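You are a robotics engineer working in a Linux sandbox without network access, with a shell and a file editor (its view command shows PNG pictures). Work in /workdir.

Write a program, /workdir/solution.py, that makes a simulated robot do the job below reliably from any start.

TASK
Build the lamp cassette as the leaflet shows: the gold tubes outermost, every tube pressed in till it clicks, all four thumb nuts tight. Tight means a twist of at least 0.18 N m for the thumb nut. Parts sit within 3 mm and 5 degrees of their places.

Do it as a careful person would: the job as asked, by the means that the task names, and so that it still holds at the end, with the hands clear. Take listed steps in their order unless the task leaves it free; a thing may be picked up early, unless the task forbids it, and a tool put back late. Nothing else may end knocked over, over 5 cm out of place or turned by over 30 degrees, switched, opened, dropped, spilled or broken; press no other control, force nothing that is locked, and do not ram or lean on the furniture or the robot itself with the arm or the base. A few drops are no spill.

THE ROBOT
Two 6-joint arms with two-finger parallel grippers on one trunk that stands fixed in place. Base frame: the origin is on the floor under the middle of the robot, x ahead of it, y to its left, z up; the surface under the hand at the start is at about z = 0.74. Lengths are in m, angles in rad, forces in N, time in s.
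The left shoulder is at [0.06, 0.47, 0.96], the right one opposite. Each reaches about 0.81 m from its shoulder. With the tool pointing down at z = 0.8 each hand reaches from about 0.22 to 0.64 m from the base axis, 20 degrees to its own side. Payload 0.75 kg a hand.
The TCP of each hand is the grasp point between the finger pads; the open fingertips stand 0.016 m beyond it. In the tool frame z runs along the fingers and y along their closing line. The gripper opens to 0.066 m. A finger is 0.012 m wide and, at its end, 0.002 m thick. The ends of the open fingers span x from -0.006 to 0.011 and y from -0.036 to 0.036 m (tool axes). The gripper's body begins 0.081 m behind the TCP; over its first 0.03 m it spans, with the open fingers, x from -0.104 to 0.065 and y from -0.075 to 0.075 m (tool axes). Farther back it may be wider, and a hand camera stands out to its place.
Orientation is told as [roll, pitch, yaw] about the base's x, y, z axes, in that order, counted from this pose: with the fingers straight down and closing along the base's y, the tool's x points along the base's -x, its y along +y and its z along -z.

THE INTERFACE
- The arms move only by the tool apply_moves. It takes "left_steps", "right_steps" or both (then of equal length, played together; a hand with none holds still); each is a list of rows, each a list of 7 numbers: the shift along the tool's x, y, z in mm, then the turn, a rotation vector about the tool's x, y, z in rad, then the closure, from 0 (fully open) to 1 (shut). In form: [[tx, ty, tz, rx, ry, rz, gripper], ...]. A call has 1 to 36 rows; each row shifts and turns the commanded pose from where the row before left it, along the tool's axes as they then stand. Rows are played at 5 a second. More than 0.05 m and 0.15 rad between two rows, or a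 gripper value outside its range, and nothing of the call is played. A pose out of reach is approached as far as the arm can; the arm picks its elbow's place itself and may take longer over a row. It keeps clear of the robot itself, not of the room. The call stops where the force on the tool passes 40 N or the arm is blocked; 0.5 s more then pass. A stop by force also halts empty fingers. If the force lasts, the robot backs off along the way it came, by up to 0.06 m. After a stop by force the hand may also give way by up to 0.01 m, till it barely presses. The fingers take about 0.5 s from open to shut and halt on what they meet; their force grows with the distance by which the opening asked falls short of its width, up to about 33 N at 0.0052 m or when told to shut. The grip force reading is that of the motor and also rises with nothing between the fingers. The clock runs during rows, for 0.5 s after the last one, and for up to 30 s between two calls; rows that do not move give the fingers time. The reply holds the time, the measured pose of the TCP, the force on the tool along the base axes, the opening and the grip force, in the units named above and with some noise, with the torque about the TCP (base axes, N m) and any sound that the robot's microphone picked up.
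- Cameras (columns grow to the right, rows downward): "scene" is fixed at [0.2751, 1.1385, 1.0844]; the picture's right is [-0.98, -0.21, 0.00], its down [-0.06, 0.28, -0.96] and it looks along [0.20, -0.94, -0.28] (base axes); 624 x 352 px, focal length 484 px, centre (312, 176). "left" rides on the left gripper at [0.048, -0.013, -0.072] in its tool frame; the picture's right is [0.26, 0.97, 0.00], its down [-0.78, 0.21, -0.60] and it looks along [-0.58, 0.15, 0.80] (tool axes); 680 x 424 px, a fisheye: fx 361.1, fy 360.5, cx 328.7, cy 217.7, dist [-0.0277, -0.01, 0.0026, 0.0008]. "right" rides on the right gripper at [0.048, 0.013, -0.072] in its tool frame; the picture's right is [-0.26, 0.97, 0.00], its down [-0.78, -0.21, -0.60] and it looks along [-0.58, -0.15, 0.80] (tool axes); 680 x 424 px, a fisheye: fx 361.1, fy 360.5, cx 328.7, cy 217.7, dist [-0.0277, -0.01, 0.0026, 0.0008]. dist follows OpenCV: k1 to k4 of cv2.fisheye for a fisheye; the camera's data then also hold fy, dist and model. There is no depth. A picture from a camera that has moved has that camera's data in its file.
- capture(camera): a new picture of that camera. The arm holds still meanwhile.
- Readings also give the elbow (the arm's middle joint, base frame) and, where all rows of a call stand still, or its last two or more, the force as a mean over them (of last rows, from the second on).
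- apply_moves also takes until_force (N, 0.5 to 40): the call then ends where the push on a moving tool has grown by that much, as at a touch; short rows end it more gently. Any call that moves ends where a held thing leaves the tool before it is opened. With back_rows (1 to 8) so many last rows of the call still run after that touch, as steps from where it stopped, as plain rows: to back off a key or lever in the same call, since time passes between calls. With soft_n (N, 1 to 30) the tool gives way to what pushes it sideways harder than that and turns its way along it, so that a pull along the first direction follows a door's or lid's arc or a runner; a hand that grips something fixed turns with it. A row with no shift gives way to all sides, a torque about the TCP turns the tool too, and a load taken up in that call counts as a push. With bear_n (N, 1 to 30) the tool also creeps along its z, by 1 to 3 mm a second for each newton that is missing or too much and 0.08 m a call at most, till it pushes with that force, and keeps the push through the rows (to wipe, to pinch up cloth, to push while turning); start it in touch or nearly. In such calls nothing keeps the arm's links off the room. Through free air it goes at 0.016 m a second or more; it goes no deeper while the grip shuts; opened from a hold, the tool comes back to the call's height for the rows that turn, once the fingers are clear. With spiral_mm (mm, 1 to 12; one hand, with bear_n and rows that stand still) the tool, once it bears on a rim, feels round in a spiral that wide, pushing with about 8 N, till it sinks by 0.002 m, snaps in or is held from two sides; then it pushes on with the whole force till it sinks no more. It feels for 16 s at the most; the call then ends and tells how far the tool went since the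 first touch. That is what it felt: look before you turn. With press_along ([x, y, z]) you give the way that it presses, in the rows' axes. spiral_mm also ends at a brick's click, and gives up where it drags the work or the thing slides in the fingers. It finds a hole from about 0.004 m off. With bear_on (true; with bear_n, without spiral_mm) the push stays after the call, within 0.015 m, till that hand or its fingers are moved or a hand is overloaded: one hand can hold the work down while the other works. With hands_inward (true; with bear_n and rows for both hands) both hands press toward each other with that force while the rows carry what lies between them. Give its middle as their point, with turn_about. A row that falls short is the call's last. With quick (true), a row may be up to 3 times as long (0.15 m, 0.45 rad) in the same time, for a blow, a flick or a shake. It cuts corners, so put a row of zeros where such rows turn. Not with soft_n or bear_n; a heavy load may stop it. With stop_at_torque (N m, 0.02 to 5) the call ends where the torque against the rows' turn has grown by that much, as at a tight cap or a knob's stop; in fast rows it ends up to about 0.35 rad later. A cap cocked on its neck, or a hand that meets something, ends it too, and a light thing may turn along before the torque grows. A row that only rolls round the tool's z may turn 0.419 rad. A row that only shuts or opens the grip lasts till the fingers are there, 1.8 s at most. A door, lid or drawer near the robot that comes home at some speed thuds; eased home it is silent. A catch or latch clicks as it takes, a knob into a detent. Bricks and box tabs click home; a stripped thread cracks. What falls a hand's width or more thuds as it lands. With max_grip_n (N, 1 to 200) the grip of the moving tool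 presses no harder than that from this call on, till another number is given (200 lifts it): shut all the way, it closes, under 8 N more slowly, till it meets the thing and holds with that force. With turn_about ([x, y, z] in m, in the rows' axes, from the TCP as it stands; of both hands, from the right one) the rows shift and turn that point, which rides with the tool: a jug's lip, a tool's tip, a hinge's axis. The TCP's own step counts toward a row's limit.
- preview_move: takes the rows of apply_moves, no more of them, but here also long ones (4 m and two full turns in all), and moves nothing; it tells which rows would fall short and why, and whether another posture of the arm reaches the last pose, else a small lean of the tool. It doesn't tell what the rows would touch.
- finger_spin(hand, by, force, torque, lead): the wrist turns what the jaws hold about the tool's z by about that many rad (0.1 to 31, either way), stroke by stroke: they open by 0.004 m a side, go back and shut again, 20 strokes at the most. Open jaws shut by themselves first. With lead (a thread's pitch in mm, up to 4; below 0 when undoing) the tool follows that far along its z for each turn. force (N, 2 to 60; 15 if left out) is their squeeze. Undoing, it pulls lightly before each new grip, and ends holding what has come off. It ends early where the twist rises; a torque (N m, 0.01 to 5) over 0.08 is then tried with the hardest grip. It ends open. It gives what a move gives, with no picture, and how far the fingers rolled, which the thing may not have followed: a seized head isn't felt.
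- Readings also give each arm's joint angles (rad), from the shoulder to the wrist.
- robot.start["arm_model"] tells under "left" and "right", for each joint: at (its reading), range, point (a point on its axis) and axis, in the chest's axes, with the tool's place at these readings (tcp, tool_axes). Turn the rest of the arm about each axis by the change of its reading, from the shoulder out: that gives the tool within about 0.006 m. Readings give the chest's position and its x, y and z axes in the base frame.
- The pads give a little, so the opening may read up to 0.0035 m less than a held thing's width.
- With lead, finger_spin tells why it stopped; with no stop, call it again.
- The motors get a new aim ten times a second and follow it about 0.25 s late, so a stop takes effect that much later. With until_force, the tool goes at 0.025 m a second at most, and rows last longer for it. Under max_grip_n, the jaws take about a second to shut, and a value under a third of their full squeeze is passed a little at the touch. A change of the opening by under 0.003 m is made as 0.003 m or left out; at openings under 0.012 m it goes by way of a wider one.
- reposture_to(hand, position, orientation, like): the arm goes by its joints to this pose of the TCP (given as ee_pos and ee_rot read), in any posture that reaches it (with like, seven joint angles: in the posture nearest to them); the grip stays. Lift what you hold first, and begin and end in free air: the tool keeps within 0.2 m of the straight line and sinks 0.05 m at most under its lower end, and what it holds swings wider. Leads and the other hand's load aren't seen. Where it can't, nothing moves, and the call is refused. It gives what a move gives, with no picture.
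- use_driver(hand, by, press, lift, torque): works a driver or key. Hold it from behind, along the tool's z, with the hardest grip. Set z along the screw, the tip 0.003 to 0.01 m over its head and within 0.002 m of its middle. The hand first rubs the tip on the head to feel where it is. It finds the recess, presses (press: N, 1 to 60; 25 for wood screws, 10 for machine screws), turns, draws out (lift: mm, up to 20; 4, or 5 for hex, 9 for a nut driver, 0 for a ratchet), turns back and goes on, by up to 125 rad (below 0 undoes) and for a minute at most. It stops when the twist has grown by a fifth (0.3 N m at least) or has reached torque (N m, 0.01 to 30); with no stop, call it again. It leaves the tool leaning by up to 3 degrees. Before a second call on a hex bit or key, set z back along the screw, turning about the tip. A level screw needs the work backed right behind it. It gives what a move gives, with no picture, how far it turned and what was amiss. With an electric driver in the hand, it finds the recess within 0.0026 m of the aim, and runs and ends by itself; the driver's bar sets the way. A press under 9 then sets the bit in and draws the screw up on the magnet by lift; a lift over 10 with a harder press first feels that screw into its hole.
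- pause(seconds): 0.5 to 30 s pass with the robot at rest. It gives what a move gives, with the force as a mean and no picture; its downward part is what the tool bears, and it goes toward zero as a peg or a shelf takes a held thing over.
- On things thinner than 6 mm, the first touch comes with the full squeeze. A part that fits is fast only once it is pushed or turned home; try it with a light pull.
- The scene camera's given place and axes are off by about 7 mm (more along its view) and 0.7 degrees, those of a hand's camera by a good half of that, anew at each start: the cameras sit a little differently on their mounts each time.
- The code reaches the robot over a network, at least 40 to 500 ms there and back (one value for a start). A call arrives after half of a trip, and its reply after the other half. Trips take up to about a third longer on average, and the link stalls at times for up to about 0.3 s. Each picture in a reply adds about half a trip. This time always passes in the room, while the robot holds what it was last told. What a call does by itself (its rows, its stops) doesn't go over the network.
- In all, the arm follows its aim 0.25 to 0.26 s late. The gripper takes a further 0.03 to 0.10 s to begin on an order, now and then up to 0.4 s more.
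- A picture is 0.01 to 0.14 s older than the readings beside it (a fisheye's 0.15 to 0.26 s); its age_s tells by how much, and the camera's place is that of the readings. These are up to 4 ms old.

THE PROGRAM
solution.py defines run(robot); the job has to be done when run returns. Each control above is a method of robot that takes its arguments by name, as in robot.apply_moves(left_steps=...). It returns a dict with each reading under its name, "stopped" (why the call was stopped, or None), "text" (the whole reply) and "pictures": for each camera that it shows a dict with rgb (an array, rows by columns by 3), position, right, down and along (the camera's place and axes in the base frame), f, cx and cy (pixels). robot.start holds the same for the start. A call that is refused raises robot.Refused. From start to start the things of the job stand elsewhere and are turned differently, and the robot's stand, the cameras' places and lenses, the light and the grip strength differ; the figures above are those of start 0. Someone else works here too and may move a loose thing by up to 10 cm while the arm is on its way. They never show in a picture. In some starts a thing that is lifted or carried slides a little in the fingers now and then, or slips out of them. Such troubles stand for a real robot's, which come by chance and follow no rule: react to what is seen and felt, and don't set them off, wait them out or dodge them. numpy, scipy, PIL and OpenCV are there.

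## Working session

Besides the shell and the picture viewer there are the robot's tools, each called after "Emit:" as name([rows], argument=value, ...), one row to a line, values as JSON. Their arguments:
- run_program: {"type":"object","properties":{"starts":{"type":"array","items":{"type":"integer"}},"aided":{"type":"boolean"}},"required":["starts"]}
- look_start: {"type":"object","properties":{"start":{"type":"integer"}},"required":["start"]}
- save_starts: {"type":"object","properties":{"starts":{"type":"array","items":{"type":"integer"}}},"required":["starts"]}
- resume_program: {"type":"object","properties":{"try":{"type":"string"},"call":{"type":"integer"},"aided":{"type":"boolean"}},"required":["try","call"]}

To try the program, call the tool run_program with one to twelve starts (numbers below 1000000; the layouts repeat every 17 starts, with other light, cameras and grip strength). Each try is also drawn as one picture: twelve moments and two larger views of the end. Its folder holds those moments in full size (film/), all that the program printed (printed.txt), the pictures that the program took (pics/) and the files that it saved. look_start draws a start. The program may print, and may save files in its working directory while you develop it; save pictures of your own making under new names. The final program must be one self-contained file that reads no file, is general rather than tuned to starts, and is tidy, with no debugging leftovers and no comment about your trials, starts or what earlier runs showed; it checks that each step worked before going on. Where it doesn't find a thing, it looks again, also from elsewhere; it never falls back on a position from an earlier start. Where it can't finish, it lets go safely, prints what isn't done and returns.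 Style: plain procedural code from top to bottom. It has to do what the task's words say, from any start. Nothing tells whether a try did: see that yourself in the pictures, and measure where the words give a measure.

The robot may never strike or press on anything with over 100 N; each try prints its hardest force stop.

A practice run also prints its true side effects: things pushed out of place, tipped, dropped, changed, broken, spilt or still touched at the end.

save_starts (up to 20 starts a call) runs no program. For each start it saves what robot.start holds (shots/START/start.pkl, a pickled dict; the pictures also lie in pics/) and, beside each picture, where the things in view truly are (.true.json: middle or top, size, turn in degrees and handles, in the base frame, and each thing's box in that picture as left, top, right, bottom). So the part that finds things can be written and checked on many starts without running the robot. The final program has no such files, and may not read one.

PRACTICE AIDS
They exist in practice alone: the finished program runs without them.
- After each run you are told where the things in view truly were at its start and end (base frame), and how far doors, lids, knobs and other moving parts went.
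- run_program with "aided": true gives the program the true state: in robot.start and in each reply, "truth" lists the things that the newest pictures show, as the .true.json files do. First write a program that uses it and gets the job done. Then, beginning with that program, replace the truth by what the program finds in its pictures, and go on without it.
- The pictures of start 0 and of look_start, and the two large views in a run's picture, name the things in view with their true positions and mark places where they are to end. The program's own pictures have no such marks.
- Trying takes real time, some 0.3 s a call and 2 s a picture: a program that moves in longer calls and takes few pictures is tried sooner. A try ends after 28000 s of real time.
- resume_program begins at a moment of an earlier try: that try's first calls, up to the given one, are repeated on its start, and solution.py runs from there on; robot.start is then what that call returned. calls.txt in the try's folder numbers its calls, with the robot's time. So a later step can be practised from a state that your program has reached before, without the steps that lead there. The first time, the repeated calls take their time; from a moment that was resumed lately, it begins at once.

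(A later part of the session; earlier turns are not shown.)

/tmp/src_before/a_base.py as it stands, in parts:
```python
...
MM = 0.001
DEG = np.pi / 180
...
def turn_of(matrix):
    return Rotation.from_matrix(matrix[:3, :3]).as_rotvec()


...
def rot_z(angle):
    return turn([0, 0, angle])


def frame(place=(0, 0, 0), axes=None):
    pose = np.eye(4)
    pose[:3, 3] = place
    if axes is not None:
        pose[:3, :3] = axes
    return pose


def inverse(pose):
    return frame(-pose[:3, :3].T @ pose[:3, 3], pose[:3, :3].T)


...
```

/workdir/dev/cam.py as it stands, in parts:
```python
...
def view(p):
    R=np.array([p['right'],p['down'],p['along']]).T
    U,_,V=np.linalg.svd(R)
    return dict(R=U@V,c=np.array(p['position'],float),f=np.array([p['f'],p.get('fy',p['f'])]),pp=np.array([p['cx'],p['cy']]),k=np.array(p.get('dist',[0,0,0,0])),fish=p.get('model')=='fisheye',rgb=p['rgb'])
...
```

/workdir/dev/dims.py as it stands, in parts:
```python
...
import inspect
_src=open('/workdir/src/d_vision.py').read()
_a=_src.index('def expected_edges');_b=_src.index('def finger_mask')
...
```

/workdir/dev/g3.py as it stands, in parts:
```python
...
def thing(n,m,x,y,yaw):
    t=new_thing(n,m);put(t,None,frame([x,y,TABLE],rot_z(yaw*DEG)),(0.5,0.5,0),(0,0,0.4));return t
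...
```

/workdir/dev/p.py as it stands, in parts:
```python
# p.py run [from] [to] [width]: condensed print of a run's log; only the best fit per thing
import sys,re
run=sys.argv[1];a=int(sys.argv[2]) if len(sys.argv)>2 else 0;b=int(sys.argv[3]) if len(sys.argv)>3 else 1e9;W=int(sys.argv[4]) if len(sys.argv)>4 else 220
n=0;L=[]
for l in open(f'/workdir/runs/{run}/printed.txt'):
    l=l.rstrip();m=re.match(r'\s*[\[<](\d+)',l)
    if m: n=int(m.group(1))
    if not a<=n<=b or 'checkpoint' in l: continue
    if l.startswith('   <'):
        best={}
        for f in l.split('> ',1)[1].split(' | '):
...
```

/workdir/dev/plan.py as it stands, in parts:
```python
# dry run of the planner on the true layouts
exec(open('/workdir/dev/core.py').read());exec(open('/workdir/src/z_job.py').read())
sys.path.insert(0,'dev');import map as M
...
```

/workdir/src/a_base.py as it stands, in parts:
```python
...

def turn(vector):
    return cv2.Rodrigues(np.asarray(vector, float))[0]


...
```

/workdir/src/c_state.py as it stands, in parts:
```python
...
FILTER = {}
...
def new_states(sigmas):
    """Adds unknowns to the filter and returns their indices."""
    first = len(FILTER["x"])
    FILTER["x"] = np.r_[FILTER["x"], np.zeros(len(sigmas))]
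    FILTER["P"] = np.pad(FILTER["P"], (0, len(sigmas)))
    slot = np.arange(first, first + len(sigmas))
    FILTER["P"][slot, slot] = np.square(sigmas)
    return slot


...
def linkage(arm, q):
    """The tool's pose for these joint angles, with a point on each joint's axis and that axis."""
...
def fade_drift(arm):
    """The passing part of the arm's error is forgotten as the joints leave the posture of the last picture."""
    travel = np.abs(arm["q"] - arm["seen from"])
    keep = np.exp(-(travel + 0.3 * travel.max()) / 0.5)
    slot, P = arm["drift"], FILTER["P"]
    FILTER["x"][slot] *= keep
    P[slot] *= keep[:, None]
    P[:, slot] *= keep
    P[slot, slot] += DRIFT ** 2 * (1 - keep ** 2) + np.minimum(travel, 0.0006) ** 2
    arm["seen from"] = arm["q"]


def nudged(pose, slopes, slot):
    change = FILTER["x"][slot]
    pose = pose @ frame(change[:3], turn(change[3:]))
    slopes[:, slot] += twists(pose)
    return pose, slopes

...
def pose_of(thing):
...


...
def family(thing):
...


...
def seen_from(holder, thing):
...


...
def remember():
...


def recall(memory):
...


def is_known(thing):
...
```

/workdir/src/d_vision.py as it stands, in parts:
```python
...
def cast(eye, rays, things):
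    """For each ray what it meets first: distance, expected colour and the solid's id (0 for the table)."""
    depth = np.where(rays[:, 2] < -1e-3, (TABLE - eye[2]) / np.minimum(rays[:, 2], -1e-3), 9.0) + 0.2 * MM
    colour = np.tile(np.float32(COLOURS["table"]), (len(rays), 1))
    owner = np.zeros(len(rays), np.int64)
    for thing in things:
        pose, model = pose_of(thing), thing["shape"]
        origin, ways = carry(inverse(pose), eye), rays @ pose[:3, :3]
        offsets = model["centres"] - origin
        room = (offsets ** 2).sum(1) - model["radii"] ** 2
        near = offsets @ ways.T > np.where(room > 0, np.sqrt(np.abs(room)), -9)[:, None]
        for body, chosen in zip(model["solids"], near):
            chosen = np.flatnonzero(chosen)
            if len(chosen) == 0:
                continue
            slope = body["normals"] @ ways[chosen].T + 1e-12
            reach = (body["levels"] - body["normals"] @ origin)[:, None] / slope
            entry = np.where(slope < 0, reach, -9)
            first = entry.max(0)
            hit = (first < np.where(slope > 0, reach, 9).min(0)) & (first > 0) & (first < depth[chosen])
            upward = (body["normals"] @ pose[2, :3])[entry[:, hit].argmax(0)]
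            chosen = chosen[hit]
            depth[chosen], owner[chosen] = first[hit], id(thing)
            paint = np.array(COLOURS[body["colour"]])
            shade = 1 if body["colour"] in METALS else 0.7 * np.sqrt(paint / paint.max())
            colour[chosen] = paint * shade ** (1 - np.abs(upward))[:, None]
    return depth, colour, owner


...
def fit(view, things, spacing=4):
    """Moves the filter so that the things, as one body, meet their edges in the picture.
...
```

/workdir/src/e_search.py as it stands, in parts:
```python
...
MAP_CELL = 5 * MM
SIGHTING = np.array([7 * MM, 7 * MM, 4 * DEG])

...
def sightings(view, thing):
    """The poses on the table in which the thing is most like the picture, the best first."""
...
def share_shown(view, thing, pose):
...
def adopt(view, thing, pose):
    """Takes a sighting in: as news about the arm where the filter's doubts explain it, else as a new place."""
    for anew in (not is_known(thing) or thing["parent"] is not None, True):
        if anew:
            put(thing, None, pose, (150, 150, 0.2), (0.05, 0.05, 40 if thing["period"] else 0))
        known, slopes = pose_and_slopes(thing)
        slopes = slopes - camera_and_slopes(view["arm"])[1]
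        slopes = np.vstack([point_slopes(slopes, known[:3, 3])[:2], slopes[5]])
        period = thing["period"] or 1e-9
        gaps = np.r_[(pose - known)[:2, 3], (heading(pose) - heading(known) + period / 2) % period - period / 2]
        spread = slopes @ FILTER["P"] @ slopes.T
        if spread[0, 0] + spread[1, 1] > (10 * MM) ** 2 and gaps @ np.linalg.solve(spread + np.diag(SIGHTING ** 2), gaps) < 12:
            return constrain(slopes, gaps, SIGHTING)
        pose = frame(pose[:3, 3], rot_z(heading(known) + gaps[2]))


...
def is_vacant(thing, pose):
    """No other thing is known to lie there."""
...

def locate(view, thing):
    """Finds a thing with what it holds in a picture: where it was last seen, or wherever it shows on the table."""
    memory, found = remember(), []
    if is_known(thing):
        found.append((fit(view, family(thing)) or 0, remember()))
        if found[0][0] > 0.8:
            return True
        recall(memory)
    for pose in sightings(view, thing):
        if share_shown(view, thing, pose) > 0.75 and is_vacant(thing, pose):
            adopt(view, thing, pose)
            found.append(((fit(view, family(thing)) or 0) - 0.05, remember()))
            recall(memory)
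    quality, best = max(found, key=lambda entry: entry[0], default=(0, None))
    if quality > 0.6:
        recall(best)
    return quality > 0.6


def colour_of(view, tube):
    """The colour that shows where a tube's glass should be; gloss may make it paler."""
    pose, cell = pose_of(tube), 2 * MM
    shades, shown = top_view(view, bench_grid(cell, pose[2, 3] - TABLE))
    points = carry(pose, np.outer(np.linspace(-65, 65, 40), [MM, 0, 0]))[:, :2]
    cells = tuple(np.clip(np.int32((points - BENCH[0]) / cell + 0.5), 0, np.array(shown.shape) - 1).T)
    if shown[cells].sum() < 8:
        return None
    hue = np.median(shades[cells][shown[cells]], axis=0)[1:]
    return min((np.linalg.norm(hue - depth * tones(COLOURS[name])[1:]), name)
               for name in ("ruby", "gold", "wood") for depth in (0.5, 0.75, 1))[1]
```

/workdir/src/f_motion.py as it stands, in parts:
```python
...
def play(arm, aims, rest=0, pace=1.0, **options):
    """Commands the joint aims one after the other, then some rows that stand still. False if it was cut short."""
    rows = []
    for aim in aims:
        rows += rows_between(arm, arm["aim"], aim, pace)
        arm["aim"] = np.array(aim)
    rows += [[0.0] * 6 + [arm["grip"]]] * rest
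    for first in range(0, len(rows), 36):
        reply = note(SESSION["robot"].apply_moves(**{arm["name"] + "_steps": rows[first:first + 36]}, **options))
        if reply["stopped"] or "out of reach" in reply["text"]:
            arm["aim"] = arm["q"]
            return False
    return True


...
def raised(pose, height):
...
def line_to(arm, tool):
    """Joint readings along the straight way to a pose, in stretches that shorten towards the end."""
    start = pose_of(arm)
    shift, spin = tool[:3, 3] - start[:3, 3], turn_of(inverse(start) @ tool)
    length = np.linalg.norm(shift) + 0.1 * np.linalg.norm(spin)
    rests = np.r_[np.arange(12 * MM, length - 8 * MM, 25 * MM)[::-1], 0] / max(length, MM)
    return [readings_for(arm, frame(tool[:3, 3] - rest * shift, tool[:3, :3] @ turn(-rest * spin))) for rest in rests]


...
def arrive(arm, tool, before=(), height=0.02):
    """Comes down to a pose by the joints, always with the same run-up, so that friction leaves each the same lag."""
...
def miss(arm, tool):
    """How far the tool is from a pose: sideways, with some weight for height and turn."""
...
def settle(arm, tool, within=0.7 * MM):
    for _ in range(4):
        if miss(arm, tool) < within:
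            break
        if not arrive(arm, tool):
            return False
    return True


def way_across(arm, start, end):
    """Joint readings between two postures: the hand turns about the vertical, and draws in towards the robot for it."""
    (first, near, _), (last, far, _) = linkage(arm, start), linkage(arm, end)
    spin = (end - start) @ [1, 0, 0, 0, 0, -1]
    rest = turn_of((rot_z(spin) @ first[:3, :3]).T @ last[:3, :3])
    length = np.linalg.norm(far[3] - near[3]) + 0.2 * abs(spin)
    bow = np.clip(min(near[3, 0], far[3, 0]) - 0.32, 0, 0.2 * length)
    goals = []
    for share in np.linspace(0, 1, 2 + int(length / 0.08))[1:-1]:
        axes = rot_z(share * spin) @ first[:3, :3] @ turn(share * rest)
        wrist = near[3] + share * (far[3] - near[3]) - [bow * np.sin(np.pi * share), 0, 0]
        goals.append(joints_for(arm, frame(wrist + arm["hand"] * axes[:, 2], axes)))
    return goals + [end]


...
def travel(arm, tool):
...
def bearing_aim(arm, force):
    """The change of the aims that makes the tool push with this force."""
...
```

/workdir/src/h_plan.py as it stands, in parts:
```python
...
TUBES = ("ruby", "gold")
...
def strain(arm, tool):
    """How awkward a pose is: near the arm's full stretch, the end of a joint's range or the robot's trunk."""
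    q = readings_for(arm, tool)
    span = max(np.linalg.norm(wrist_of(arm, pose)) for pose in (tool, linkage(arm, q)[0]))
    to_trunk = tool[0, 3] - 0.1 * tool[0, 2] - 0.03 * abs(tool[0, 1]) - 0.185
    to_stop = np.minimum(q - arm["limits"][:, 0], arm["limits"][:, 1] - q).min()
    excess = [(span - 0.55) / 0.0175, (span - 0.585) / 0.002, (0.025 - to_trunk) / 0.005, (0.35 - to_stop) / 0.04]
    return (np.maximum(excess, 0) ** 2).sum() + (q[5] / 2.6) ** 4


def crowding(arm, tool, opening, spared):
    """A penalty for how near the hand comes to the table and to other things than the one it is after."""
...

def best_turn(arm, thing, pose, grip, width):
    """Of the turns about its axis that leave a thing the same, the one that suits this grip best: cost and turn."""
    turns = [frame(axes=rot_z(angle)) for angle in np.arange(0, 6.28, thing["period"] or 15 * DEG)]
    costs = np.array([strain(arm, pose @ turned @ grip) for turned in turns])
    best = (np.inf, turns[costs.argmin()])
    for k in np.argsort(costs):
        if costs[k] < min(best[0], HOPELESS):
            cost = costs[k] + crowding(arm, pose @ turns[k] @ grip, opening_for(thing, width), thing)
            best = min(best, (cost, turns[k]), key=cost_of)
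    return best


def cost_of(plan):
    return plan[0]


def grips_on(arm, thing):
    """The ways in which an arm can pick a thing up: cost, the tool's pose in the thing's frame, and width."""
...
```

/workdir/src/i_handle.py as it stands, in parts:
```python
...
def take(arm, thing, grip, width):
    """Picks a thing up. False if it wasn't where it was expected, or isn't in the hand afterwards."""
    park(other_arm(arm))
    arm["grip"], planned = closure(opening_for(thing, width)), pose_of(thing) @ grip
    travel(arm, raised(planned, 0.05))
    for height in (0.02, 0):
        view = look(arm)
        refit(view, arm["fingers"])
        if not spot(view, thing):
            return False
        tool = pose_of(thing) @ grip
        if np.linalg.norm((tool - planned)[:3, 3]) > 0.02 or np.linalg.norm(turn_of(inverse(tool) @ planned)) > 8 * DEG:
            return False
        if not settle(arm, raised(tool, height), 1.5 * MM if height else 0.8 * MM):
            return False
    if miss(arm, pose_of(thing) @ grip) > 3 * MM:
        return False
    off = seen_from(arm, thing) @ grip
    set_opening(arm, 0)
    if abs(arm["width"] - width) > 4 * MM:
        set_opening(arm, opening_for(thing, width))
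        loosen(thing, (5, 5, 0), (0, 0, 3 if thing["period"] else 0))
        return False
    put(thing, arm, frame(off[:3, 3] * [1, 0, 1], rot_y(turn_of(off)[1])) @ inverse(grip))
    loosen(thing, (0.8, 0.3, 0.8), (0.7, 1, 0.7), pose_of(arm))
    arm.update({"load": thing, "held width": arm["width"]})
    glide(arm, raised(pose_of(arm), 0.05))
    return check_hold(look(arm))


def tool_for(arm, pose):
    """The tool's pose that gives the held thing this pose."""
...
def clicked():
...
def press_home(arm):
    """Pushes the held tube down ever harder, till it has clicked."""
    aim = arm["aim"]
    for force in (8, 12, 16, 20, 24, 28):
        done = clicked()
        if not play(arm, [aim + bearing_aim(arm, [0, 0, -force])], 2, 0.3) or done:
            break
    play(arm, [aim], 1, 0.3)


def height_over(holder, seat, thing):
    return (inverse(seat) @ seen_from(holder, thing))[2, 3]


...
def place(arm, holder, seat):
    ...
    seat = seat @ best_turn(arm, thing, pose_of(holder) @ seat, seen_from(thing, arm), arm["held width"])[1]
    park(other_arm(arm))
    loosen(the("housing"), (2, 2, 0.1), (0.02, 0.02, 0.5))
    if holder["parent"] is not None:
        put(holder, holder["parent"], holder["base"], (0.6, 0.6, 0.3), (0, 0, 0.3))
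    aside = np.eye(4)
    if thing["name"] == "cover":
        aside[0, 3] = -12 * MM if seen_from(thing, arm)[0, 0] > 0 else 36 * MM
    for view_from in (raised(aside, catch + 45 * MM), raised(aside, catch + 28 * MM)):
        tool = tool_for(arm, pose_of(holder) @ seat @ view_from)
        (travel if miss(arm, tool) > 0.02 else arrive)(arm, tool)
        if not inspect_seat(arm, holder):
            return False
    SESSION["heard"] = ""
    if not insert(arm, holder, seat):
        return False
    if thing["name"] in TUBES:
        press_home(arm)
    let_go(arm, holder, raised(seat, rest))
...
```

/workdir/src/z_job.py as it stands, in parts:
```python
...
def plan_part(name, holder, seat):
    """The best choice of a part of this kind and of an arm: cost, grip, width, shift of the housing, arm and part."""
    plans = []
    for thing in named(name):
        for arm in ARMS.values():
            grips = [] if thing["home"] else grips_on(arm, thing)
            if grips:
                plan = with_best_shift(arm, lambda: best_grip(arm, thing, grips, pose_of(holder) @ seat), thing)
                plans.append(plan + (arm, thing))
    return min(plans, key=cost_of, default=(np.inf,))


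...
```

```bash
cd /workdir; cat > dev/sub.py <<'EOF'
def sub(f,a,b,n=1):
    f='/workdir/'+f;s=open(f).read();assert a in s,(f,a);open(f,'w').write(s.replace(a,b,n if n else -1))
def between(f,a,b,new):
    f='/workdir/'+f;s=open(f).read();i=s.index(a);j=s.index(b,i+1) if b else len(s);open(f,'w').write(s[:i]+new+s[j:])
EOF
python3 - <<'EOF'
exec(open('/workdir/dev/sub.py').read())
sub('src/c_state.py','''    arm["seen from"] = arm["q"]

''','''    arm["seen from"] = arm["q"]
    doubt(arm, 0.2 * min(travel.max(), 1))


def doubt(arm, degrees):
    FILTER["P"][arm["offset"], arm["offset"]] += (degrees * DEG) ** 2

''')
between('src/e_search.py','def locate(','def colour_of(','''def locate(view, thing):
    """Finds a thing with what it holds in a picture: where it was last seen, near there, or anywhere on the table."""
    memory, sure, found, poses = remember(), SURE.get(thing["name"], 0.8), [], []
    if is_known(thing):
        found.append((fit(view, family(thing)) or 0, remember()))
        if found[0][0] > sure:
            return True
        recall(memory)
        if found[0][0]:
            poses = [pose_of(thing) @ frame([x, y, 0]) for x in (0, -0.016, 0.016) for y in (0, -0.016, 0.016)]
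    poses += [pose for pose in sightings(view, thing) if share_shown(view, thing, pose) > 0.75 and is_vacant(thing, pose)]
    for pose in poses:
        doubt(view["arm"], 0.5)
        adopt(view, thing, pose)
        found.append(((fit(view, family(thing)) or 0) - 0.04, remember()))
        recall(memory)
    quality, best = max(found, key=cost_of, default=(0, None))
    if quality > max(sure - 0.2, 0.55):
        recall(best)
        return True
    return False


''')
sub('src/e_search.py','''SIGHTING = ''','''SURE = dict(housing=0.66, cradle=0.75, guard=0.88, cover=0.88, nut=0.85)
SIGHTING = ''')
sub('src/e_search.py','key=cost_of,','key=first,')
sub('src/h_plan.py','''def cost_of(plan):
    return plan[0]


''','')
sub('src/h_plan.py','key=cost_of','key=first',0);sub('src/z_job.py','key=cost_of','key=first',0)
sub('src/a_base.py','def turn(vector)','''def first(entry):
    return entry[0]


def turn(vector)''')
sub('src/c_state.py','''    first = len(FILTER["x"])
''','''    count = len(FILTER["x"])
''');sub('src/c_state.py','np.arange(first, first + len(sigmas))','np.arange(count, count + len(sigmas))')
sub('src/d_vision.py','''            first = entry.max(0)
            hit = (first < np.where(slope > 0, reach, 9).min(0)) & (first > 0) & (first < depth[chosen])''','''            front = entry.max(0)
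            hit = (front < np.where(slope > 0, reach, 9).min(0)) & (front > 0) & (front < depth[chosen])''')
sub('src/d_vision.py','= first[hit], id(thing)','= front[hit], id(thing)')
sub('src/f_motion.py','''    for first in range(0, len(rows), 36):''','''    for start in range(0, len(rows), 36):''');sub('src/f_motion.py','rows[first:first + 36]','rows[start:start + 36]')
between('src/f_motion.py','    (first, near, _)','    length =','''    (origin, near, _), (goal, far, _) = linkage(arm, start), linkage(arm, end)
    spin = (end - start) @ [1, 0, 0, 0, 0, -1]
    rest = turn_of((rot_z(spin) @ origin[:3, :3]).T @ goal[:3, :3])
''');sub('src/f_motion.py','@ first[:3, :3] @ turn','@ origin[:3, :3] @ turn')
sub('src/f_motion.py','''        if not arrive(arm, tool):
            return False
    return True
''','''        if not arrive(arm, tool):
            return False
    return miss(arm, tool) < within + 1.5 * MM
''')
sub('src/e_search.py','''        if spread[0, 0] + spread[1, 1] > (10 * MM) ** 2 and gaps''','''        if spread[0, 0] + spread[1, 1] > (8 * MM) ** 2 and gaps''')
sub('src/h_plan.py','''(0.025 - to_trunk) / 0.005, (0.35 - to_stop) / 0.04]''','''(0.025 - to_trunk) / 0.005, (0.35 - to_stop) / 0.04,
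              (0.7 - q[4]) / 0.12]''')
sub('src/h_plan.py',"near the arm's full stretch, the end of a joint's range or the robot's trunk","near full stretch, the robot's trunk, the end of a joint's range or a straight wrist")
between('src/h_plan.py','def best_turn(','    best = (np.inf, turns','''def best_turn(arm, thing, pose, grip, width):
    """Of the turns that leave a thing the same, the one that suits this grip best: cost and turn."""
    rolls = np.arange(-30, 31, 10) * DEG if thing["name"] in TUBES else [0]
    turns = [frame(axes=rot_z(yaw) @ turn([angle, 0, 0])) for yaw in np.arange(0, 6.28, thing["period"] or 15 * DEG) for angle in rolls]
    tools = [pose @ turned @ grip for turned in turns]
    costs = np.array([strain(arm, tool) + (tool[2, 1] / 0.12) ** 2 for tool in tools])
''')
sub('src/h_plan.py','crowding(arm, pose @ turns[k] @ grip,','crowding(arm, tools[k],')
sub('src/i_handle.py','travel(arm, raised(planned, 0.05))\n    for height in (0.02, 0):','travel(arm, raised(planned, 0.07))\n    for height in (0.028, 0):')
sub('src/i_handle.py','''    if miss(arm, pose_of(thing) @ grip) > 3 * MM:
        return False
''','')
sub('src/i_handle.py','return (inverse(seat) @ seen_from(holder, thing))[2, 3]','return (seen_from(holder, thing) - seat)[2, 3]')
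sub('src/i_handle.py','''    for view_from in (raised(aside, catch + 45 * MM), raised(aside, catch + 28 * MM)):
        tool = tool_for(arm, pose_of(holder) @ seat @ view_from)
''','''    for height in (45 * MM, 28 * MM):
        tool = tool_for(arm, raised(pose_of(holder) @ seat @ aside, catch + height))
''')
sub('src/i_handle.py','''        done = clicked()
        if not play(arm, [aim + bearing_aim(arm, [0, 0, -force])], 2, 0.3) or done:
            break''','''        if clicked() or not play(arm, [aim + bearing_aim(arm, [0, 0, -force])], 2, 0.3):
            break''')
EOF
(python3 dev/plan.py 0 1 4 9 10 > /tmp/p1 2>&1 & python3 dev/plan.py 12 14 15 16 > /tmp/p2 2>&1; wait); cat /tmp/p1 /tmp/p2 | sed 's/rL:[01]\/[0-9]*\/11 //g; s/\[aside [^]]*\]\] //g'; echo '["034_start16",10]' > dev/resume.json; ./build.sh
```

```text
0: [shove l 126 -> [0.36 0.05]] rL:1/-10/11 gL:0/0/11 gL:3/10/11 gR:3/15/38 cL:2/-15/52 cR:0/5/52 nL:5/30/25 nL:0/-5/25 nL:0/-10/25 nL:1/-10/25 TL:0 TL:0 TL:0 [shove l 75 -> [ 0.36 -0.02]] TR:0  4s
1: [shove l 126 -> [0.41 0.11]] gL:1/5/11 gL:5/-15/11 gR:13/15/11 [shove l 90 -> [0.4  0.02]] cL:0/0/52 cR:0/0/52 nL:0/-5/25 nL:0/-5/25 nL:2/20/25 nL:15/25/25 [shove r 90 -> [0.41 0.11]] TL:0 TL:0 TR:0 [shove l 105 -> [0.4 0. ]] TR:0  4s
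4: [shove l 93 -> [0.41 0.17]] gL:0/5/11 gL:2/0/11 gR:41/40/11 [shove l 75 -> [0.4  0.09]] cL:0/0/52 cR:1/5/52 nL:0/0/25 nL:0/-5/25 nL:0/5/25 nL:5/25/25 TL:0 TL:0 TL:0 [shove l 60 -> [0.39 0.03]] TR:0  4s
9: [shove l 122 -> [0.39 0.1 ]] gL:1/10/11 gL:1/5/11 gR:12/5/11 [shove l 120 -> [ 0.39 -0.02]] cR:12/35/52 cL:0/0/52 nL:15/20/25 [shove r 135 -> [0.39 0.12]] nL:0/-5/25 nL:0/-10/25 nL:0/-10/25 TL:0 TL:0 TL:0 [shove l 195 -> [ 0.39 -0.08]] TR:0  6s
10: [shove l 76 -> [0.41 0.1 ]] gL:2/0/11 gL:10/0/11 gR:13/25/11 [shove l 60 -> [0.41 0.04]] cL:0/0/52 cR:8/-10/52 nL:0/-5/25 nL:0/-5/25 nL:2/15/25 nL:14/20/25 [shove r 90 -> [0.4  0.13]] TL:0 TL:0 TL:0 [shove l 150 -> [ 0.41 -0.02]] TR:0  4s
12: [shove l 111 -> [0.41 0.15]] gL:1/5/11 gL:3/5/11 gR:26/35/38 [shove l 135 -> [0.44 0.02]] cL:0/0/52 cR:1/5/52 nL:0/0/25 nL:0/-5/25 nL:7/30/25 nL:15/15/25 [shove r 150 -> [0.41 0.17]] TL:0 TL:0 TL:0 [shove r 30 -> [0.4 0.2]] TL:13  5s
14: [shove l 101 -> [0.42 0.09]] gL:3/10/11 gL:3/5/11 gR:12/5/11 [shove l 120 -> [ 0.41 -0.03]] cL:14/-15/52 [shove r 135 -> [0.42 0.1 ]] cR:15/20/52 [shove l 60 -> [0.41 0.04]] nL:14/25/25 [shove r 75 -> [0.42 0.12]] nL:0/-5/25 nL:0/-5/25 nL:0/-5/25 TL:0 TL:0 TL:0 [shove l 210 -> [ 0.41 -0.09]] TR:0  6s
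15: [shove l 35 -> [0.36 0.15]] rL:0/-5/11 rL:1/-10/11 rL:1/-15/11 rL:1/-15/11 gL:0/0/11 gL:0/0/11 gR:13/5/11 [shove l 150 -> [0.36 0.  ]] cL:9/30/52 cR:0/-5/52 nL:13/15/25 [shove r 105 -> [0.36 0.11]] nL:1/-15/25 nL:2/-20/25 nL:2/-20/25 TL:0 TR:0 TL:0 [shove l 135 -> [ 0.36 -0.03]] TR:0  5s
16: [shove l 39 -> [0.36 0.07]] rL:0/-5/11 rL:1/-10/11 gL:1/-15/11 gL:0/0/11 gR:8/20/38 cL:2/5/52 cR:9/0/52 [shove l 30 -> [0.36 0.04]] nL:6/30/25 nL:1/-10/25 nL:1/-15/25 nL:1/-15/25 TL:0 TL:0 TL:0 [shove l 60 -> [ 0.36 -0.02]] TR:0  4s
```

Emit:
resume_program(try="034_start16", call=339, aided=true)

```text
start 16: the program ran to its end; ended at 2192 s after 1548 calls; force stops 6, the hardest at 40 N; side effects: none; picture: runs/035_start16/film.png
truly, at the start (base frame, m): cassette housing middle [0.399, 0.074, 0.771], turned -1.0 degrees; wire guard middle [0.446, -0.159, 0.753], turned -83.0 degrees; end cover middle [0.454, 0.577, 0.75], turned 7.0 degrees; end cover middle [0.43, -0.389, 0.75], turned -128.0 degrees; gold quartz tube middle [0.379, 0.324, 0.761], turned -96.0 degrees; ruby quartz tube middle [0.345, 0.327, 0.761], turned -96.0 degrees; ruby quartz tube middle [0.413, 0.321, 0.761], turned -96.0 degrees; ruby quartz tube middle [0.514, 0.311, 0.761], turned -96.0 degrees; ruby quartz tube middle [0.447, 0.318, 0.761], turned -96.0 degrees; gold quartz tube middle [0.481, 0.314, 0.761], turned -96.0 degrees; thumb nut middle [0.266, 0.442, 0.749], turned -104.0 degrees; thumb nut middle [0.376, 0.578, 0.749], turned -103.0 degrees; thumb nut middle [0.267, 0.494, 0.749], turned 154.0 degrees; thumb nut middle [0.247, 0.254, 0.749], turned 47.0 degrees; lamp cradle middle [0.431, 0.319, 0.749], turned -96.0 degrees; cassette leaflet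 middle [0.697, 0.222, 0.873], turned -87.0 degrees
truly, at the end (base frame, m): cassette housing middle [0.374, 0.072, 0.771], turned -1.0 degrees; wire guard middle [0.374, 0.073, 0.793], turned 179.0 degrees; end cover middle [0.472, 0.071, 0.795], turned -1.0 degrees; end cover middle [0.277, 0.075, 0.795], turned 179.0 degrees; gold quartz tube middle [0.373, -0.013, 0.768], turned 179.0 degrees; ruby quartz tube middle [0.373, 0.021, 0.768], turned -1.0 degrees; ruby quartz tube middle [0.374, 0.055, 0.768], turned -1.0 degrees; ruby quartz tube middle [0.375, 0.123, 0.768], turned -1.0 degrees; ruby quartz tube middle [0.375, 0.089, 0.768], turned -1.0 degrees; gold quartz tube middle [0.376, 0.157, 0.768], turned -1.0 degrees; thumb nut middle [0.263, -0.005, 0.802], turned 23.0 degrees; thumb nut middle [0.483, -0.01, 0.803], turned 105.0 degrees; thumb nut middle [0.266, 0.155, 0.797], turned 98.0 degrees; thumb nut middle [0.486, 0.15, 0.803], turned 105.0 degrees; lamp cradle middle [0.425, 0.32, 0.749], turned -96.0 degrees
n_twist cost 0.0 None right
   <1392> housing0 0.83 [-10.6  -3.4   2.5] | nut9 0.95 [-0.1  0.  -0.2]
   <1396> housing0 0.77 [ 1.1 -0.3 -0.1] | nut9 0.87 [0.1 0.1 0.2]
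[1404 t=2036] settle False miss 3.34
   [1406 t=2038 apply_moves] stopped in row 3 (right hand): the torque grew by the amount asked; the commanded pose is now the measured one
   <1412> housing0 0.78 [-0.1  0.3 -0. ] | nut9 0.85 [-0.   0.1  0.1]
[1420 t=2054] settle False miss 3.15
[1425 t=2058] twists_on 0.048 q -2.46
[1429 t=2062] twists_on 0.241 q -2.31
[1432 t=2065] twists_on 0.265 q -2.17
[1435 t=2068] twists_on 0.331 q -2.03
   <1439> housing0 0.79 [-1.7 -3.9  1.3] | nut9 0.93 [-0.   0.1 -0.6]
[1439 t=2072] tighten False (array([12.35, 79.86,  8.28]), ([0.262, -0.004, 0.802], 114.0, 0))
[1439 t=2072] plan_twist cost 0.0 None right
   <1443> housing0 0.86 [-2.4  2.3 -0. ] | nut9 0.93 [-0.1 -0.1  0.2]
   <1447> housing0 0.77 [0.4 0.2 0.1] | nut9 0.87 [0.  0.1 0.3]
[1455 t=2090] settle False miss 3.12
   [1457 t=2092 apply_moves] stopped in row 3 (right hand): the torque grew by the amount asked; the commanded pose is now the measured one
   <1463> housing0 0.78 [ 0.3  0.2 -0.2] | nut9 0.86 [0.  0.1 0.2]
[1471 t=2108] settle False miss 3.16
[1476 t=2112] twists_on 0.081 q -2.45
[1480 t=2116] twists_on 0.192 q -2.32
[1483 t=2118] twists_on 0.296 q -2.17
[1486 t=2121] twists_on 0.376 q -2.04
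   <1490> housing0 0.80 [-1.5 -3.7  0.7] | nut9 0.92 [ 0.   0.  -0.4]
[1490 t=2125] tighten False (array([12.34, 79.91,  8.1 ]), ([0.263, -0.005, 0.802], 76.0, 0))
[1490 t=2125] plan_twist cost 0.0 None right
   <1494> housing0 0.85 [-2.5  2.5  0.2] | nut9 0.94 [-0.1 -0.1  0.2]
   <1498> housing0 0.77 [ 0.6  0.6 -0. ] | nut9 0.86 [-0.   0.1  0.3]
[1506 t=2144] settle True miss 2.96
   [1508 t=2146 apply_moves] stopped in row 3 (right hand): the torque grew by the amount asked; the commanded pose is now the measured one
   <1514> housing0 0.77 [-0.1 -0.1  0. ] | nut9 0.86 [0.  0.1 0.1]
[1522 t=2161] settle True miss 2.87
[1527 t=2166] twists_on 0.084 q -2.45
[1531 t=2170] twists_on 0.269 q -2.32
[1534 t=2172] twists_on 0.314 q -2.17
[1537 t=2175] twists_on 0.345 q -2.02
[1540 t=2178] twists_on 0.362 q -1.87
[1543 t=2180] twists_on 0.448 q -1.73
   <1547> housing0 0.85 [-2.  -5.5 -0. ] | nut9 0.91 [ 0.1  0.1 -0.4]
[1547 t=2184] tighten False (array([12.35, 80.12,  7.82]), ([0.263, -0.005, 0.802], 23.0, 0))
The lamp cassette isn't finished: a thumb nut isn't tight
calls 1549 pictures 153 real 2102 cpu 43
```

```bash
cd /workdir; python3 dev/p.py 035_start16 0 330 190 | cut -c1-190
```

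```text
[0 t=432] sort_tubes ['ruby', 'gold', 'ruby', 'ruby', 'gold', 'ruby']
[0 t=432] ===== install ['guard', 'housing0']
[0 t=432] plan_part cost 11.4 right guard2 lean 5 width 11 shift [-0. -0.09 -0. ]
 <5> finger 0.38 [-0. 0. 0.]|guard2 0.95 [-8.5 -0.3 -4.6]
 <9> finger 0.50 [0. -0. -0.]|guard2 0.94 [0.5 -0.3 -0.2]
[17 t=456] settle True miss 1.64
 <21> guard2 0.78 [0.6 -0.8 0. ]
[21 t=461] take guard2 True width 11.6 in hand [0.94 -0.45 2.84 0.91 -0.02 0.35]
 <26> housing0 0.84 [-5.4 -4.6 -0.4]
 [29 t=478 apply_moves] stopped in row 7 (left hand): the force on the tool passed its limit at 40 N (the readings are from after the stop); the commanded pose is now the measured one
 <34> housing0 0.82 [-2.9 0.7 -0. ]
 [37 t=489 apply_moves] stopped in row 7 (left hand): the force on the tool passed its limit at 40 N (the readings are from after the stop); the commanded pose is now the measured one
 <42> housing0 0.82 [-2.5 0.7 0. ]
 [45 t=499 apply_moves] stopped in row 8 (left hand): the force on the tool passed its limit at 40 N (the readings are from after the stop); the commanded pose is now the measured one
 <49> housing0 0.92 [-6.2 7.6 -2. ]|cradle1 0.71 [9.8 -0.9 -1.1]|cover3 1.00 [-2.1 1.2 -0.3]|cover5 0.99 [-4. 5.8 -1.6]|nut10 1.00 [-0.8 -0.1 -0. ]
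[49 t=505] shove [-0. -0.09 -0. ] -> (([370.9, 71.5]), (-1.2891076042870466)) true ([0.376, 0.072, 0.771], -1.0, 0)
 <54> guard2 0.75 [-0.7 -1.7 1.4]|housing0 0.85 [-5.3 -4.5 -2. ]
[54 t=515] inspect_seat True err [-21.34 -15.1 34.55 0.21 0.65 0.92]
 <58> guard2 0.91 [0.1 0.2 0.1]|housing0 0.85 [-0.3 -0.5 0.4]
[58 t=521] inspect_seat True err [-14.12 -19.33 22. -0.83 0.35 0.99]
 <62> guard2 0.89 [0. -1.8 -0.2]|housing0 0.95 [-2.4 -0.1 0.4]
[62 t=524] inspect_seat True err [-13.73 -19.68 4.44 -2.71 -0.61 0.67]
 <66> guard2 0.91 [-0.1 -0.9 0.3]|housing0 0.95 [0.1 0.3 -0.1]
[66 t=528] inspect_seat True err [-10.26 -15.72 3.58 -2.93 -0.7 1.05]
[71 t=534] sink from err [-6.24 -7.89 4.49 -0.03 -0.14 0.24] dz [-0.6 -0.7 -0.7] dxy [0.1 0.2 0.2] to err [-6.11 -8.03 3.79 -0.32 -0.02 0.28]
[75 t=538] sink from err [-5.07 -8.95 4.09 -0.03 -0.2 0.35] dz [-0. -0.] dxy [0.1 0.1] to err [-4.98 -8.88 4.09 -0.09 -0.2 0.35]
[79 t=542] sink from err [-5.62 -8.42 3.89 -0.14 -0.14 0.57] dz [-0. -0.1] dxy [0.1 0.5] to err [-5.33 -7.94 3.79 0.03 -0.14 0.47]
[83 t=546] sink from err [-5.46 -8.36 4.08 -0.03 -0.26 0.58] dz [-0. -0.1] dxy [0.1 0.1] to err [-5.37 -8.26 3.98 -0.03 -0.25 0.46]
[88 t=551] sink from err [-6. -8.13 4.39 -0.32 -0.25 0.28] dz [-0.6 -0.6 -0.6] dxy [0. 0.3 0.3] to err [-5.76 -7.87 3.78 -0.21 -0.36 0.17]
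[94 t=557] sink from err [-3.98 -9.29 7. 0.09 0.26 0.26] dz [-2.5 -2.9 -3.1 -3.3] dxy [0.3 0.3 0.5] to err [-3.87 -8.56 3.69 0.31 0.03 0.21]
 <98> guard2 0.92 [-0.3 -0.2 1. ]|housing0 0.91 [-0. 0.2 0.2]
[98 t=560] inspect_seat True err [-7.49 -10.65 6.89 -1.38 -0.22 0.11]
 <102> guard2 0.92 [-0.1 0.5 0.5]|housing0 0.91 [0.1 0.2 0.5]
[102 t=564] inspect_seat True err [-4.78 -9.33 12.88 1.85 -0.47 -0.17]
[109 t=572] sink from err [-10.19 -13.67 8.71 0.26 0.25 0.29] dz [-5.2 -5.2 -5.2 -5.4 -5.4] dxy [0.8 0.6 0.3] to err [-9.9 -13.47 3.3 0.14 -0.14 -0.01]
[115 t=578] sink from err [-9.42 -16.6 6.01 -0.54 0.03 0.07] dz [-1.3 -2.3 -2.6 -2.9] dxy [0.3 0.4 1.9] to err [-7.71 -14.31 3.09 -0.03 -0.31 -0.25]
[123 t=585] sink from err [-6.61 -14.18 10.4 0.31 -0.15 -0.11] dz [-2.8 -3.2 -4.4 -7.2 -7.2 -7.3] dxy [0.1 0.2 0.1] to err [-6.29 -13.55 3.09 0.42 -0.55 -0.12]
[130 t=592] sink from err [-9.46 -14.15 8.5 -0.14 -0.26 0.15] dz [-1.7 -2.8 -3.9 -5.3 -5.3] dxy [0.1 0.1 0.2] to err [-9. -13.58 3.19 -0.09 -0.37 0.09]
[136 t=598] sink from err [-7.23 -16.92 7.31 -0.25 0.31 0.15] dz [-0.8 -2.8 -3.6 -4.1] dxy [0.9 0.9 0.9] to err [-6.22 -15.18 3.2 0.15 0.02 0.05]
[143 t=605] sink from err [-8.24 -13.73 8.3 0.26 -0.09 0.06] dz [-4.4 -4.6 -5.1 -5.3 -5.6] dxy [1.2 1.1 1.1] to err [-7.91 -13.34 2.69 0.14 -0.14 -0.01]
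 <145> guard2 0.91 [-0.2 -0.8 -0.8]|housing0 0.90 [-0.1 -0.2 -0.3]
[145 t=606] inspect_seat True err [-8.16 -13.77 3.48 -2.89 -0.8 0.07]
 <150> guard2 0.91 [-0. 0.7 0.1]|housing0 0.85 [0.5 0.4 -0.1]
[150 t=612] inspect_seat True err [-4.15 -7.57 13.82 2.26 -0.49 -0.09]
 <154> guard2 0.89 [-0.2 0. 0.3]|housing0 0.87 [0.1 -0.6 0.2]
[154 t=615] inspect_seat True err [-10.59 -16.91 9.83 0.71 -0.88 -0.17]
[160 t=622] sink from err [-11.72 -19.8 8.36 0.07 -0.36 0.21] dz [-0.8 -1.2 -2.3 -4.2] dxy [0.1 0.1 0.5] to err [-11.36 -19.26 4.15 0.06 -0.71 0.2 ]
[167 t=628] sink from err [-9.53 -21.24 8.97 0.07 -0.07 -0.41] dz [-0.8 -1.8 -5.5 -5.5 -5.6] dxy [0.3 0.2 0.6] to err [-9.51 -20.41 3.36 0.24 -0.31 -0.42]
[173 t=634] sink from err [-14.04 -21.51 6.79 -0.15 0.45 -0.18] dz [-2.3 -3.7 -3.7 -3.5] dxy [0.5 0.9 0.9] to err [-12.83 -19.47 3.27 0.07 -0.13 -0.3 ]
[180 t=641] sink from err [-11.25 -20.16 8.97 0.13 -0.08 -0.01] dz [-5.7 -5.9 -5.9 -6. -6.1] dxy [1.2 1. 1. ] to err [-11.59 -19.7 2.86 0.35 -0.14 -0.02]
 <182> guard2 0.90 [-0.1 -0.7 -0.6]|housing0 0.86 [-0.1 -0. 0. ]
[182 t=642] inspect_seat True err [-11.56 -20.16 3.64 -2.87 -0.88 0.12]
[191 t=652] sink from err [-7.05 -12.17 11.27 0.06 -0.31 -0.04] dz [-2.3 -3.4 -4.3 -7.9 -8.1 -8.1] dxy [0.3 0.3 0.2] to err [-6.84 -11.71 3.16 0.23 -0.48 -0.17]
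[199 t=660] sink from err [-7.39 -11.75 11.08 0.3 -0.02 -0.5 ] dz [-5.9 -6.1 -6.4 -7.4 -7.8 -8. ] dxy [1.2 1.2 1.2] to err [-7.19 -11.23 3.07 0.41 -0.2 -0.62]
 <203> guard2 0.95 [-0.1 0.5 0.1]|housing0 0.86 [0.2 0.3 0.4]
[203 t=663] inspect_seat True err [-7.74 -13.47 11.82 1.41 -0.54 -0.54]
 <207> guard2 0.91 [-0.2 0.2 0.2]|housing0 0.90 [0.2 -0.5 -0.3]
[207 t=667] inspect_seat True err [-12.14 -20.59 8.52 -0.29 -0.69 -0.65]
[213 t=674] sink from err [-11.18 -22.18 7.8 -0.33 0.04 -0.9 ] dz [-2.8 -3.2 -3.8 -4.1] dxy [0.4 0.5 0.3] to err [-10.64 -21.52 3.69 -0.1 -0.25 -0.86]
[218 t=679] sink from err [-13.12 -19.87 5.79 0.19 -0.14 -0.34] dz [-0.5 -1. -1.9] dxy [0.1 0.4 0.2] to err [-12.85 -19.94 3.89 0.19 -0.26 -0.35]
[224 t=684] sink from err [-12.22 -20.56 6.89 0.19 -0.09 -0.23] dz [-2.5 -2.8 -3.3 -3.3] dxy [0.4 0.4 0.6] to err [-11.76 -19.93 3.59 0.19 -0.26 -0.23]
[231 t=691] sink from err [-10.59 -20.75 8.7 0.19 0.02 -0.22] dz [-1.5 -3. -3.7 -4.9 -5. ] dxy [0. 0.2 0.2] to err [-10.05 -19.79 3.68 0.42 -0.26 -0.35]
[237 t=697] sink from err [-13.38 -20.23 7.21 -0.09 0.15 -0.61] dz [-2.7 -3.1 -3.4 -3.5] dxy [0.1 0.1 0.2] to err [-13.04 -19.61 3.69 0.07 -0.14 -0.63]
[244 t=704] sink from err [-10.51 -20.55 9.38 0.19 -0.38 -0.34] dz [-5.1 -5.6 -5.6 -5.7 -5.7] dxy [0.9 1. 1. ] to err [-10.93 -20.6 3.68 0.18 -0.49 -0.3 ]
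 <248> guard2 0.91 [-0.3 0. 0.3]|housing0 0.91 [0.3 0. 0.2]
[248 t=707] inspect_seat True err [-14.12 -23.02 8.26 -0.38 -0.63 -0.63]
 <252> guard2 0.92 [-0. 0.1 0.1]|housing0 0.91 [0.3 0.1 0.1]
[252 t=711] inspect_seat True err [-14.49 -23.22 11. 1.38 -0.94 -0.15]
[258 t=718] sink from err [-16.51 -29.06 7.71 -0.09 -0.1 -0.84] dz [-0.5 -0.9 -2.7 -3.7] dxy [0.1 0.4 0.7] to err [-16.08 -28.17 4. 0.02 -0.21 -1.02]
[264 t=724] sink from err [-18.11 -29.12 7.73 -0.14 0.13 -0.61] dz [-0.6 -2.1 -2.7 -3.9] dxy [0.1 0.1 0.3] to err [-17.27 -27.99 3.8 0.02 -0.21 -0.91]
[270 t=729] sink from err [-15.54 -28.56 8.3 0.31 -0.22 -0.47] dz [-0.2 -0.8 -2.1 -4.2] dxy [0.1 0.1 0. ] to err [-15.3 -28.42 4.09 0.31 -0.28 -0.53]
[274 t=733] sink from err [-18.02 -27.39 6.31 0.31 -0.1 -0.64] dz [-0.1 -0.3] dxy [0.1 0.1] to err [-18.15 -27.42 6.01 0.25 -0.05 -0.63]
[280 t=739] sink from err [-17.06 -29.51 7.63 0.03 0.3 -0.61] dz [-2.4 -2.7 -3. -3.7] dxy [0.5 0.5 0.4] to err [-17.19 -29.41 3.92 -0.03 0.18 -0.5 ]
[286 t=745] sink from err [-15.8 -29.13 7.3 0.14 -0.28 -0.52] dz [-1.5 -1.8 -2.2 -3.5] dxy [0.3 0.3 0.1] to err [-15.71 -28.92 3.8 -0.09 -0.27 -0.62]
[286 t=745] place guard2 False (([-15.71, -28.92, 3.8 , -0.09, -0.27]), ([0.362, 0.049, 0.802], 179.0, 2))
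 <290> guard2 0.87 [-0.2 0.1 0.1]|housing0 0.88 [-3.7 -5. 0.3]
[290 t=755] inspect_seat True err [-15.87 -36.71 45.14 -1.49 1.12 0.67]
 <294> guard2 0.91 [-0. -0. 0.]|housing0 0.90 [-0.9 -0.1 0.1]
[294 t=759] inspect_seat True err [-15.4 -28.29 29.98 -0.57 0.31 0.63]
 <298> guard2 0.95 [0. -0. -0.1]|housing0 0.88 [-0.6 -0. 0. ]
[298 t=763] inspect_seat True err [-15.29 -27.89 8.07 -1.24 0.57 0.49]
 <302> guard2 0.95 [-0. -0. 0.]|housing0 0.87 [-0.7 0.1 -0.2]
[302 t=767] inspect_seat True err [-13.08 -22.55 14.98 0.13 -0.14 0.89]
[308 t=773] sink from err [-12.3 -22.72 7.38 -0.11 0. 0.62] dz [-2.6 -2.6 -2.8 -3.5] dxy [0.2 0.2 0.2] to err [-11.62 -21.57 3.91 0.11 -0.4 0.69]
[313 t=778] sink from err [-11.85 -23.59 5.98 -0.11 0.17 0.68] dz [-1.5 -1.6 -1.6] dxy [0.2 0.3 0.9] to err [-10.88 -23.28 4.39 -0.11 -0.17 0.39]
[320 t=785] sink from err [-12.23 -22.03 9.2 0.11 -0.17 0.52] dz [-4.5 -4.5 -5.4 -5.5 -5.6] dxy [1.1 0.6 0.5] to err [-11.83 -21.04 3.62 0.22 -0.58 0.3 ]
[326 t=791] sink from err [-12.49 -22.52 7.99 -0.11 -0.06 0.79] dz [-3.5 -3.7 -3.8 -3.9] dxy [0.3 0.1 0.1] to err [-11.74 -22.03 4.1 -0. -0.34 0.69]
```

```bash
cd /workdir && ls && wc -l src/*.py && ls dev x | head -80 && cat dev/resume.json
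```

```text
__pycache__
build.sh
d
dev
lay.py
pics
runs
shots
solution.py
src
start0
v
x
   68 src/a_base.py
  129 src/b_shapes.py
  215 src/c_state.py
  215 src/d_vision.py
  167 src/e_search.py
  214 src/f_motion.py
   90 src/g_survey.py
  141 src/h_plan.py
  257 src/i_handle.py
   25 src/y_parts.py
  126 src/z_job.py
 1647 total
dev:
ba0.py
ba1.py
ba2.py
ba3.py
ba4.py
ba5.py
cam.py
core.py
crop.py
dims.py
em.py
ex.py
f1.py
f2.py
fit.py
g1.py
g2.py
g3.py
g4.py
g5.py
k2.py
kin.py
lib0.py
lib1.py
map.py
mk.py
n1.py
n2.py
n3.py
ov.py
p.py
plan.py
plot.py
rc.py
resume.json
room.py
s1.py
s2.py
sheet.py
sub.py
t1.py
t2.py
t3.py
t4.py
trace.py
tv.py
wrap.py
z1.py

x:
common.py
cover2.py
cover3.py
cover4.py
guard1.py
noise.py
nut1.py
nut2.py
nut3.py
nut4.py
raw.py
repost.py
servo.py
survey.py
sv.py
tube1.py
["034_start16",10]
```

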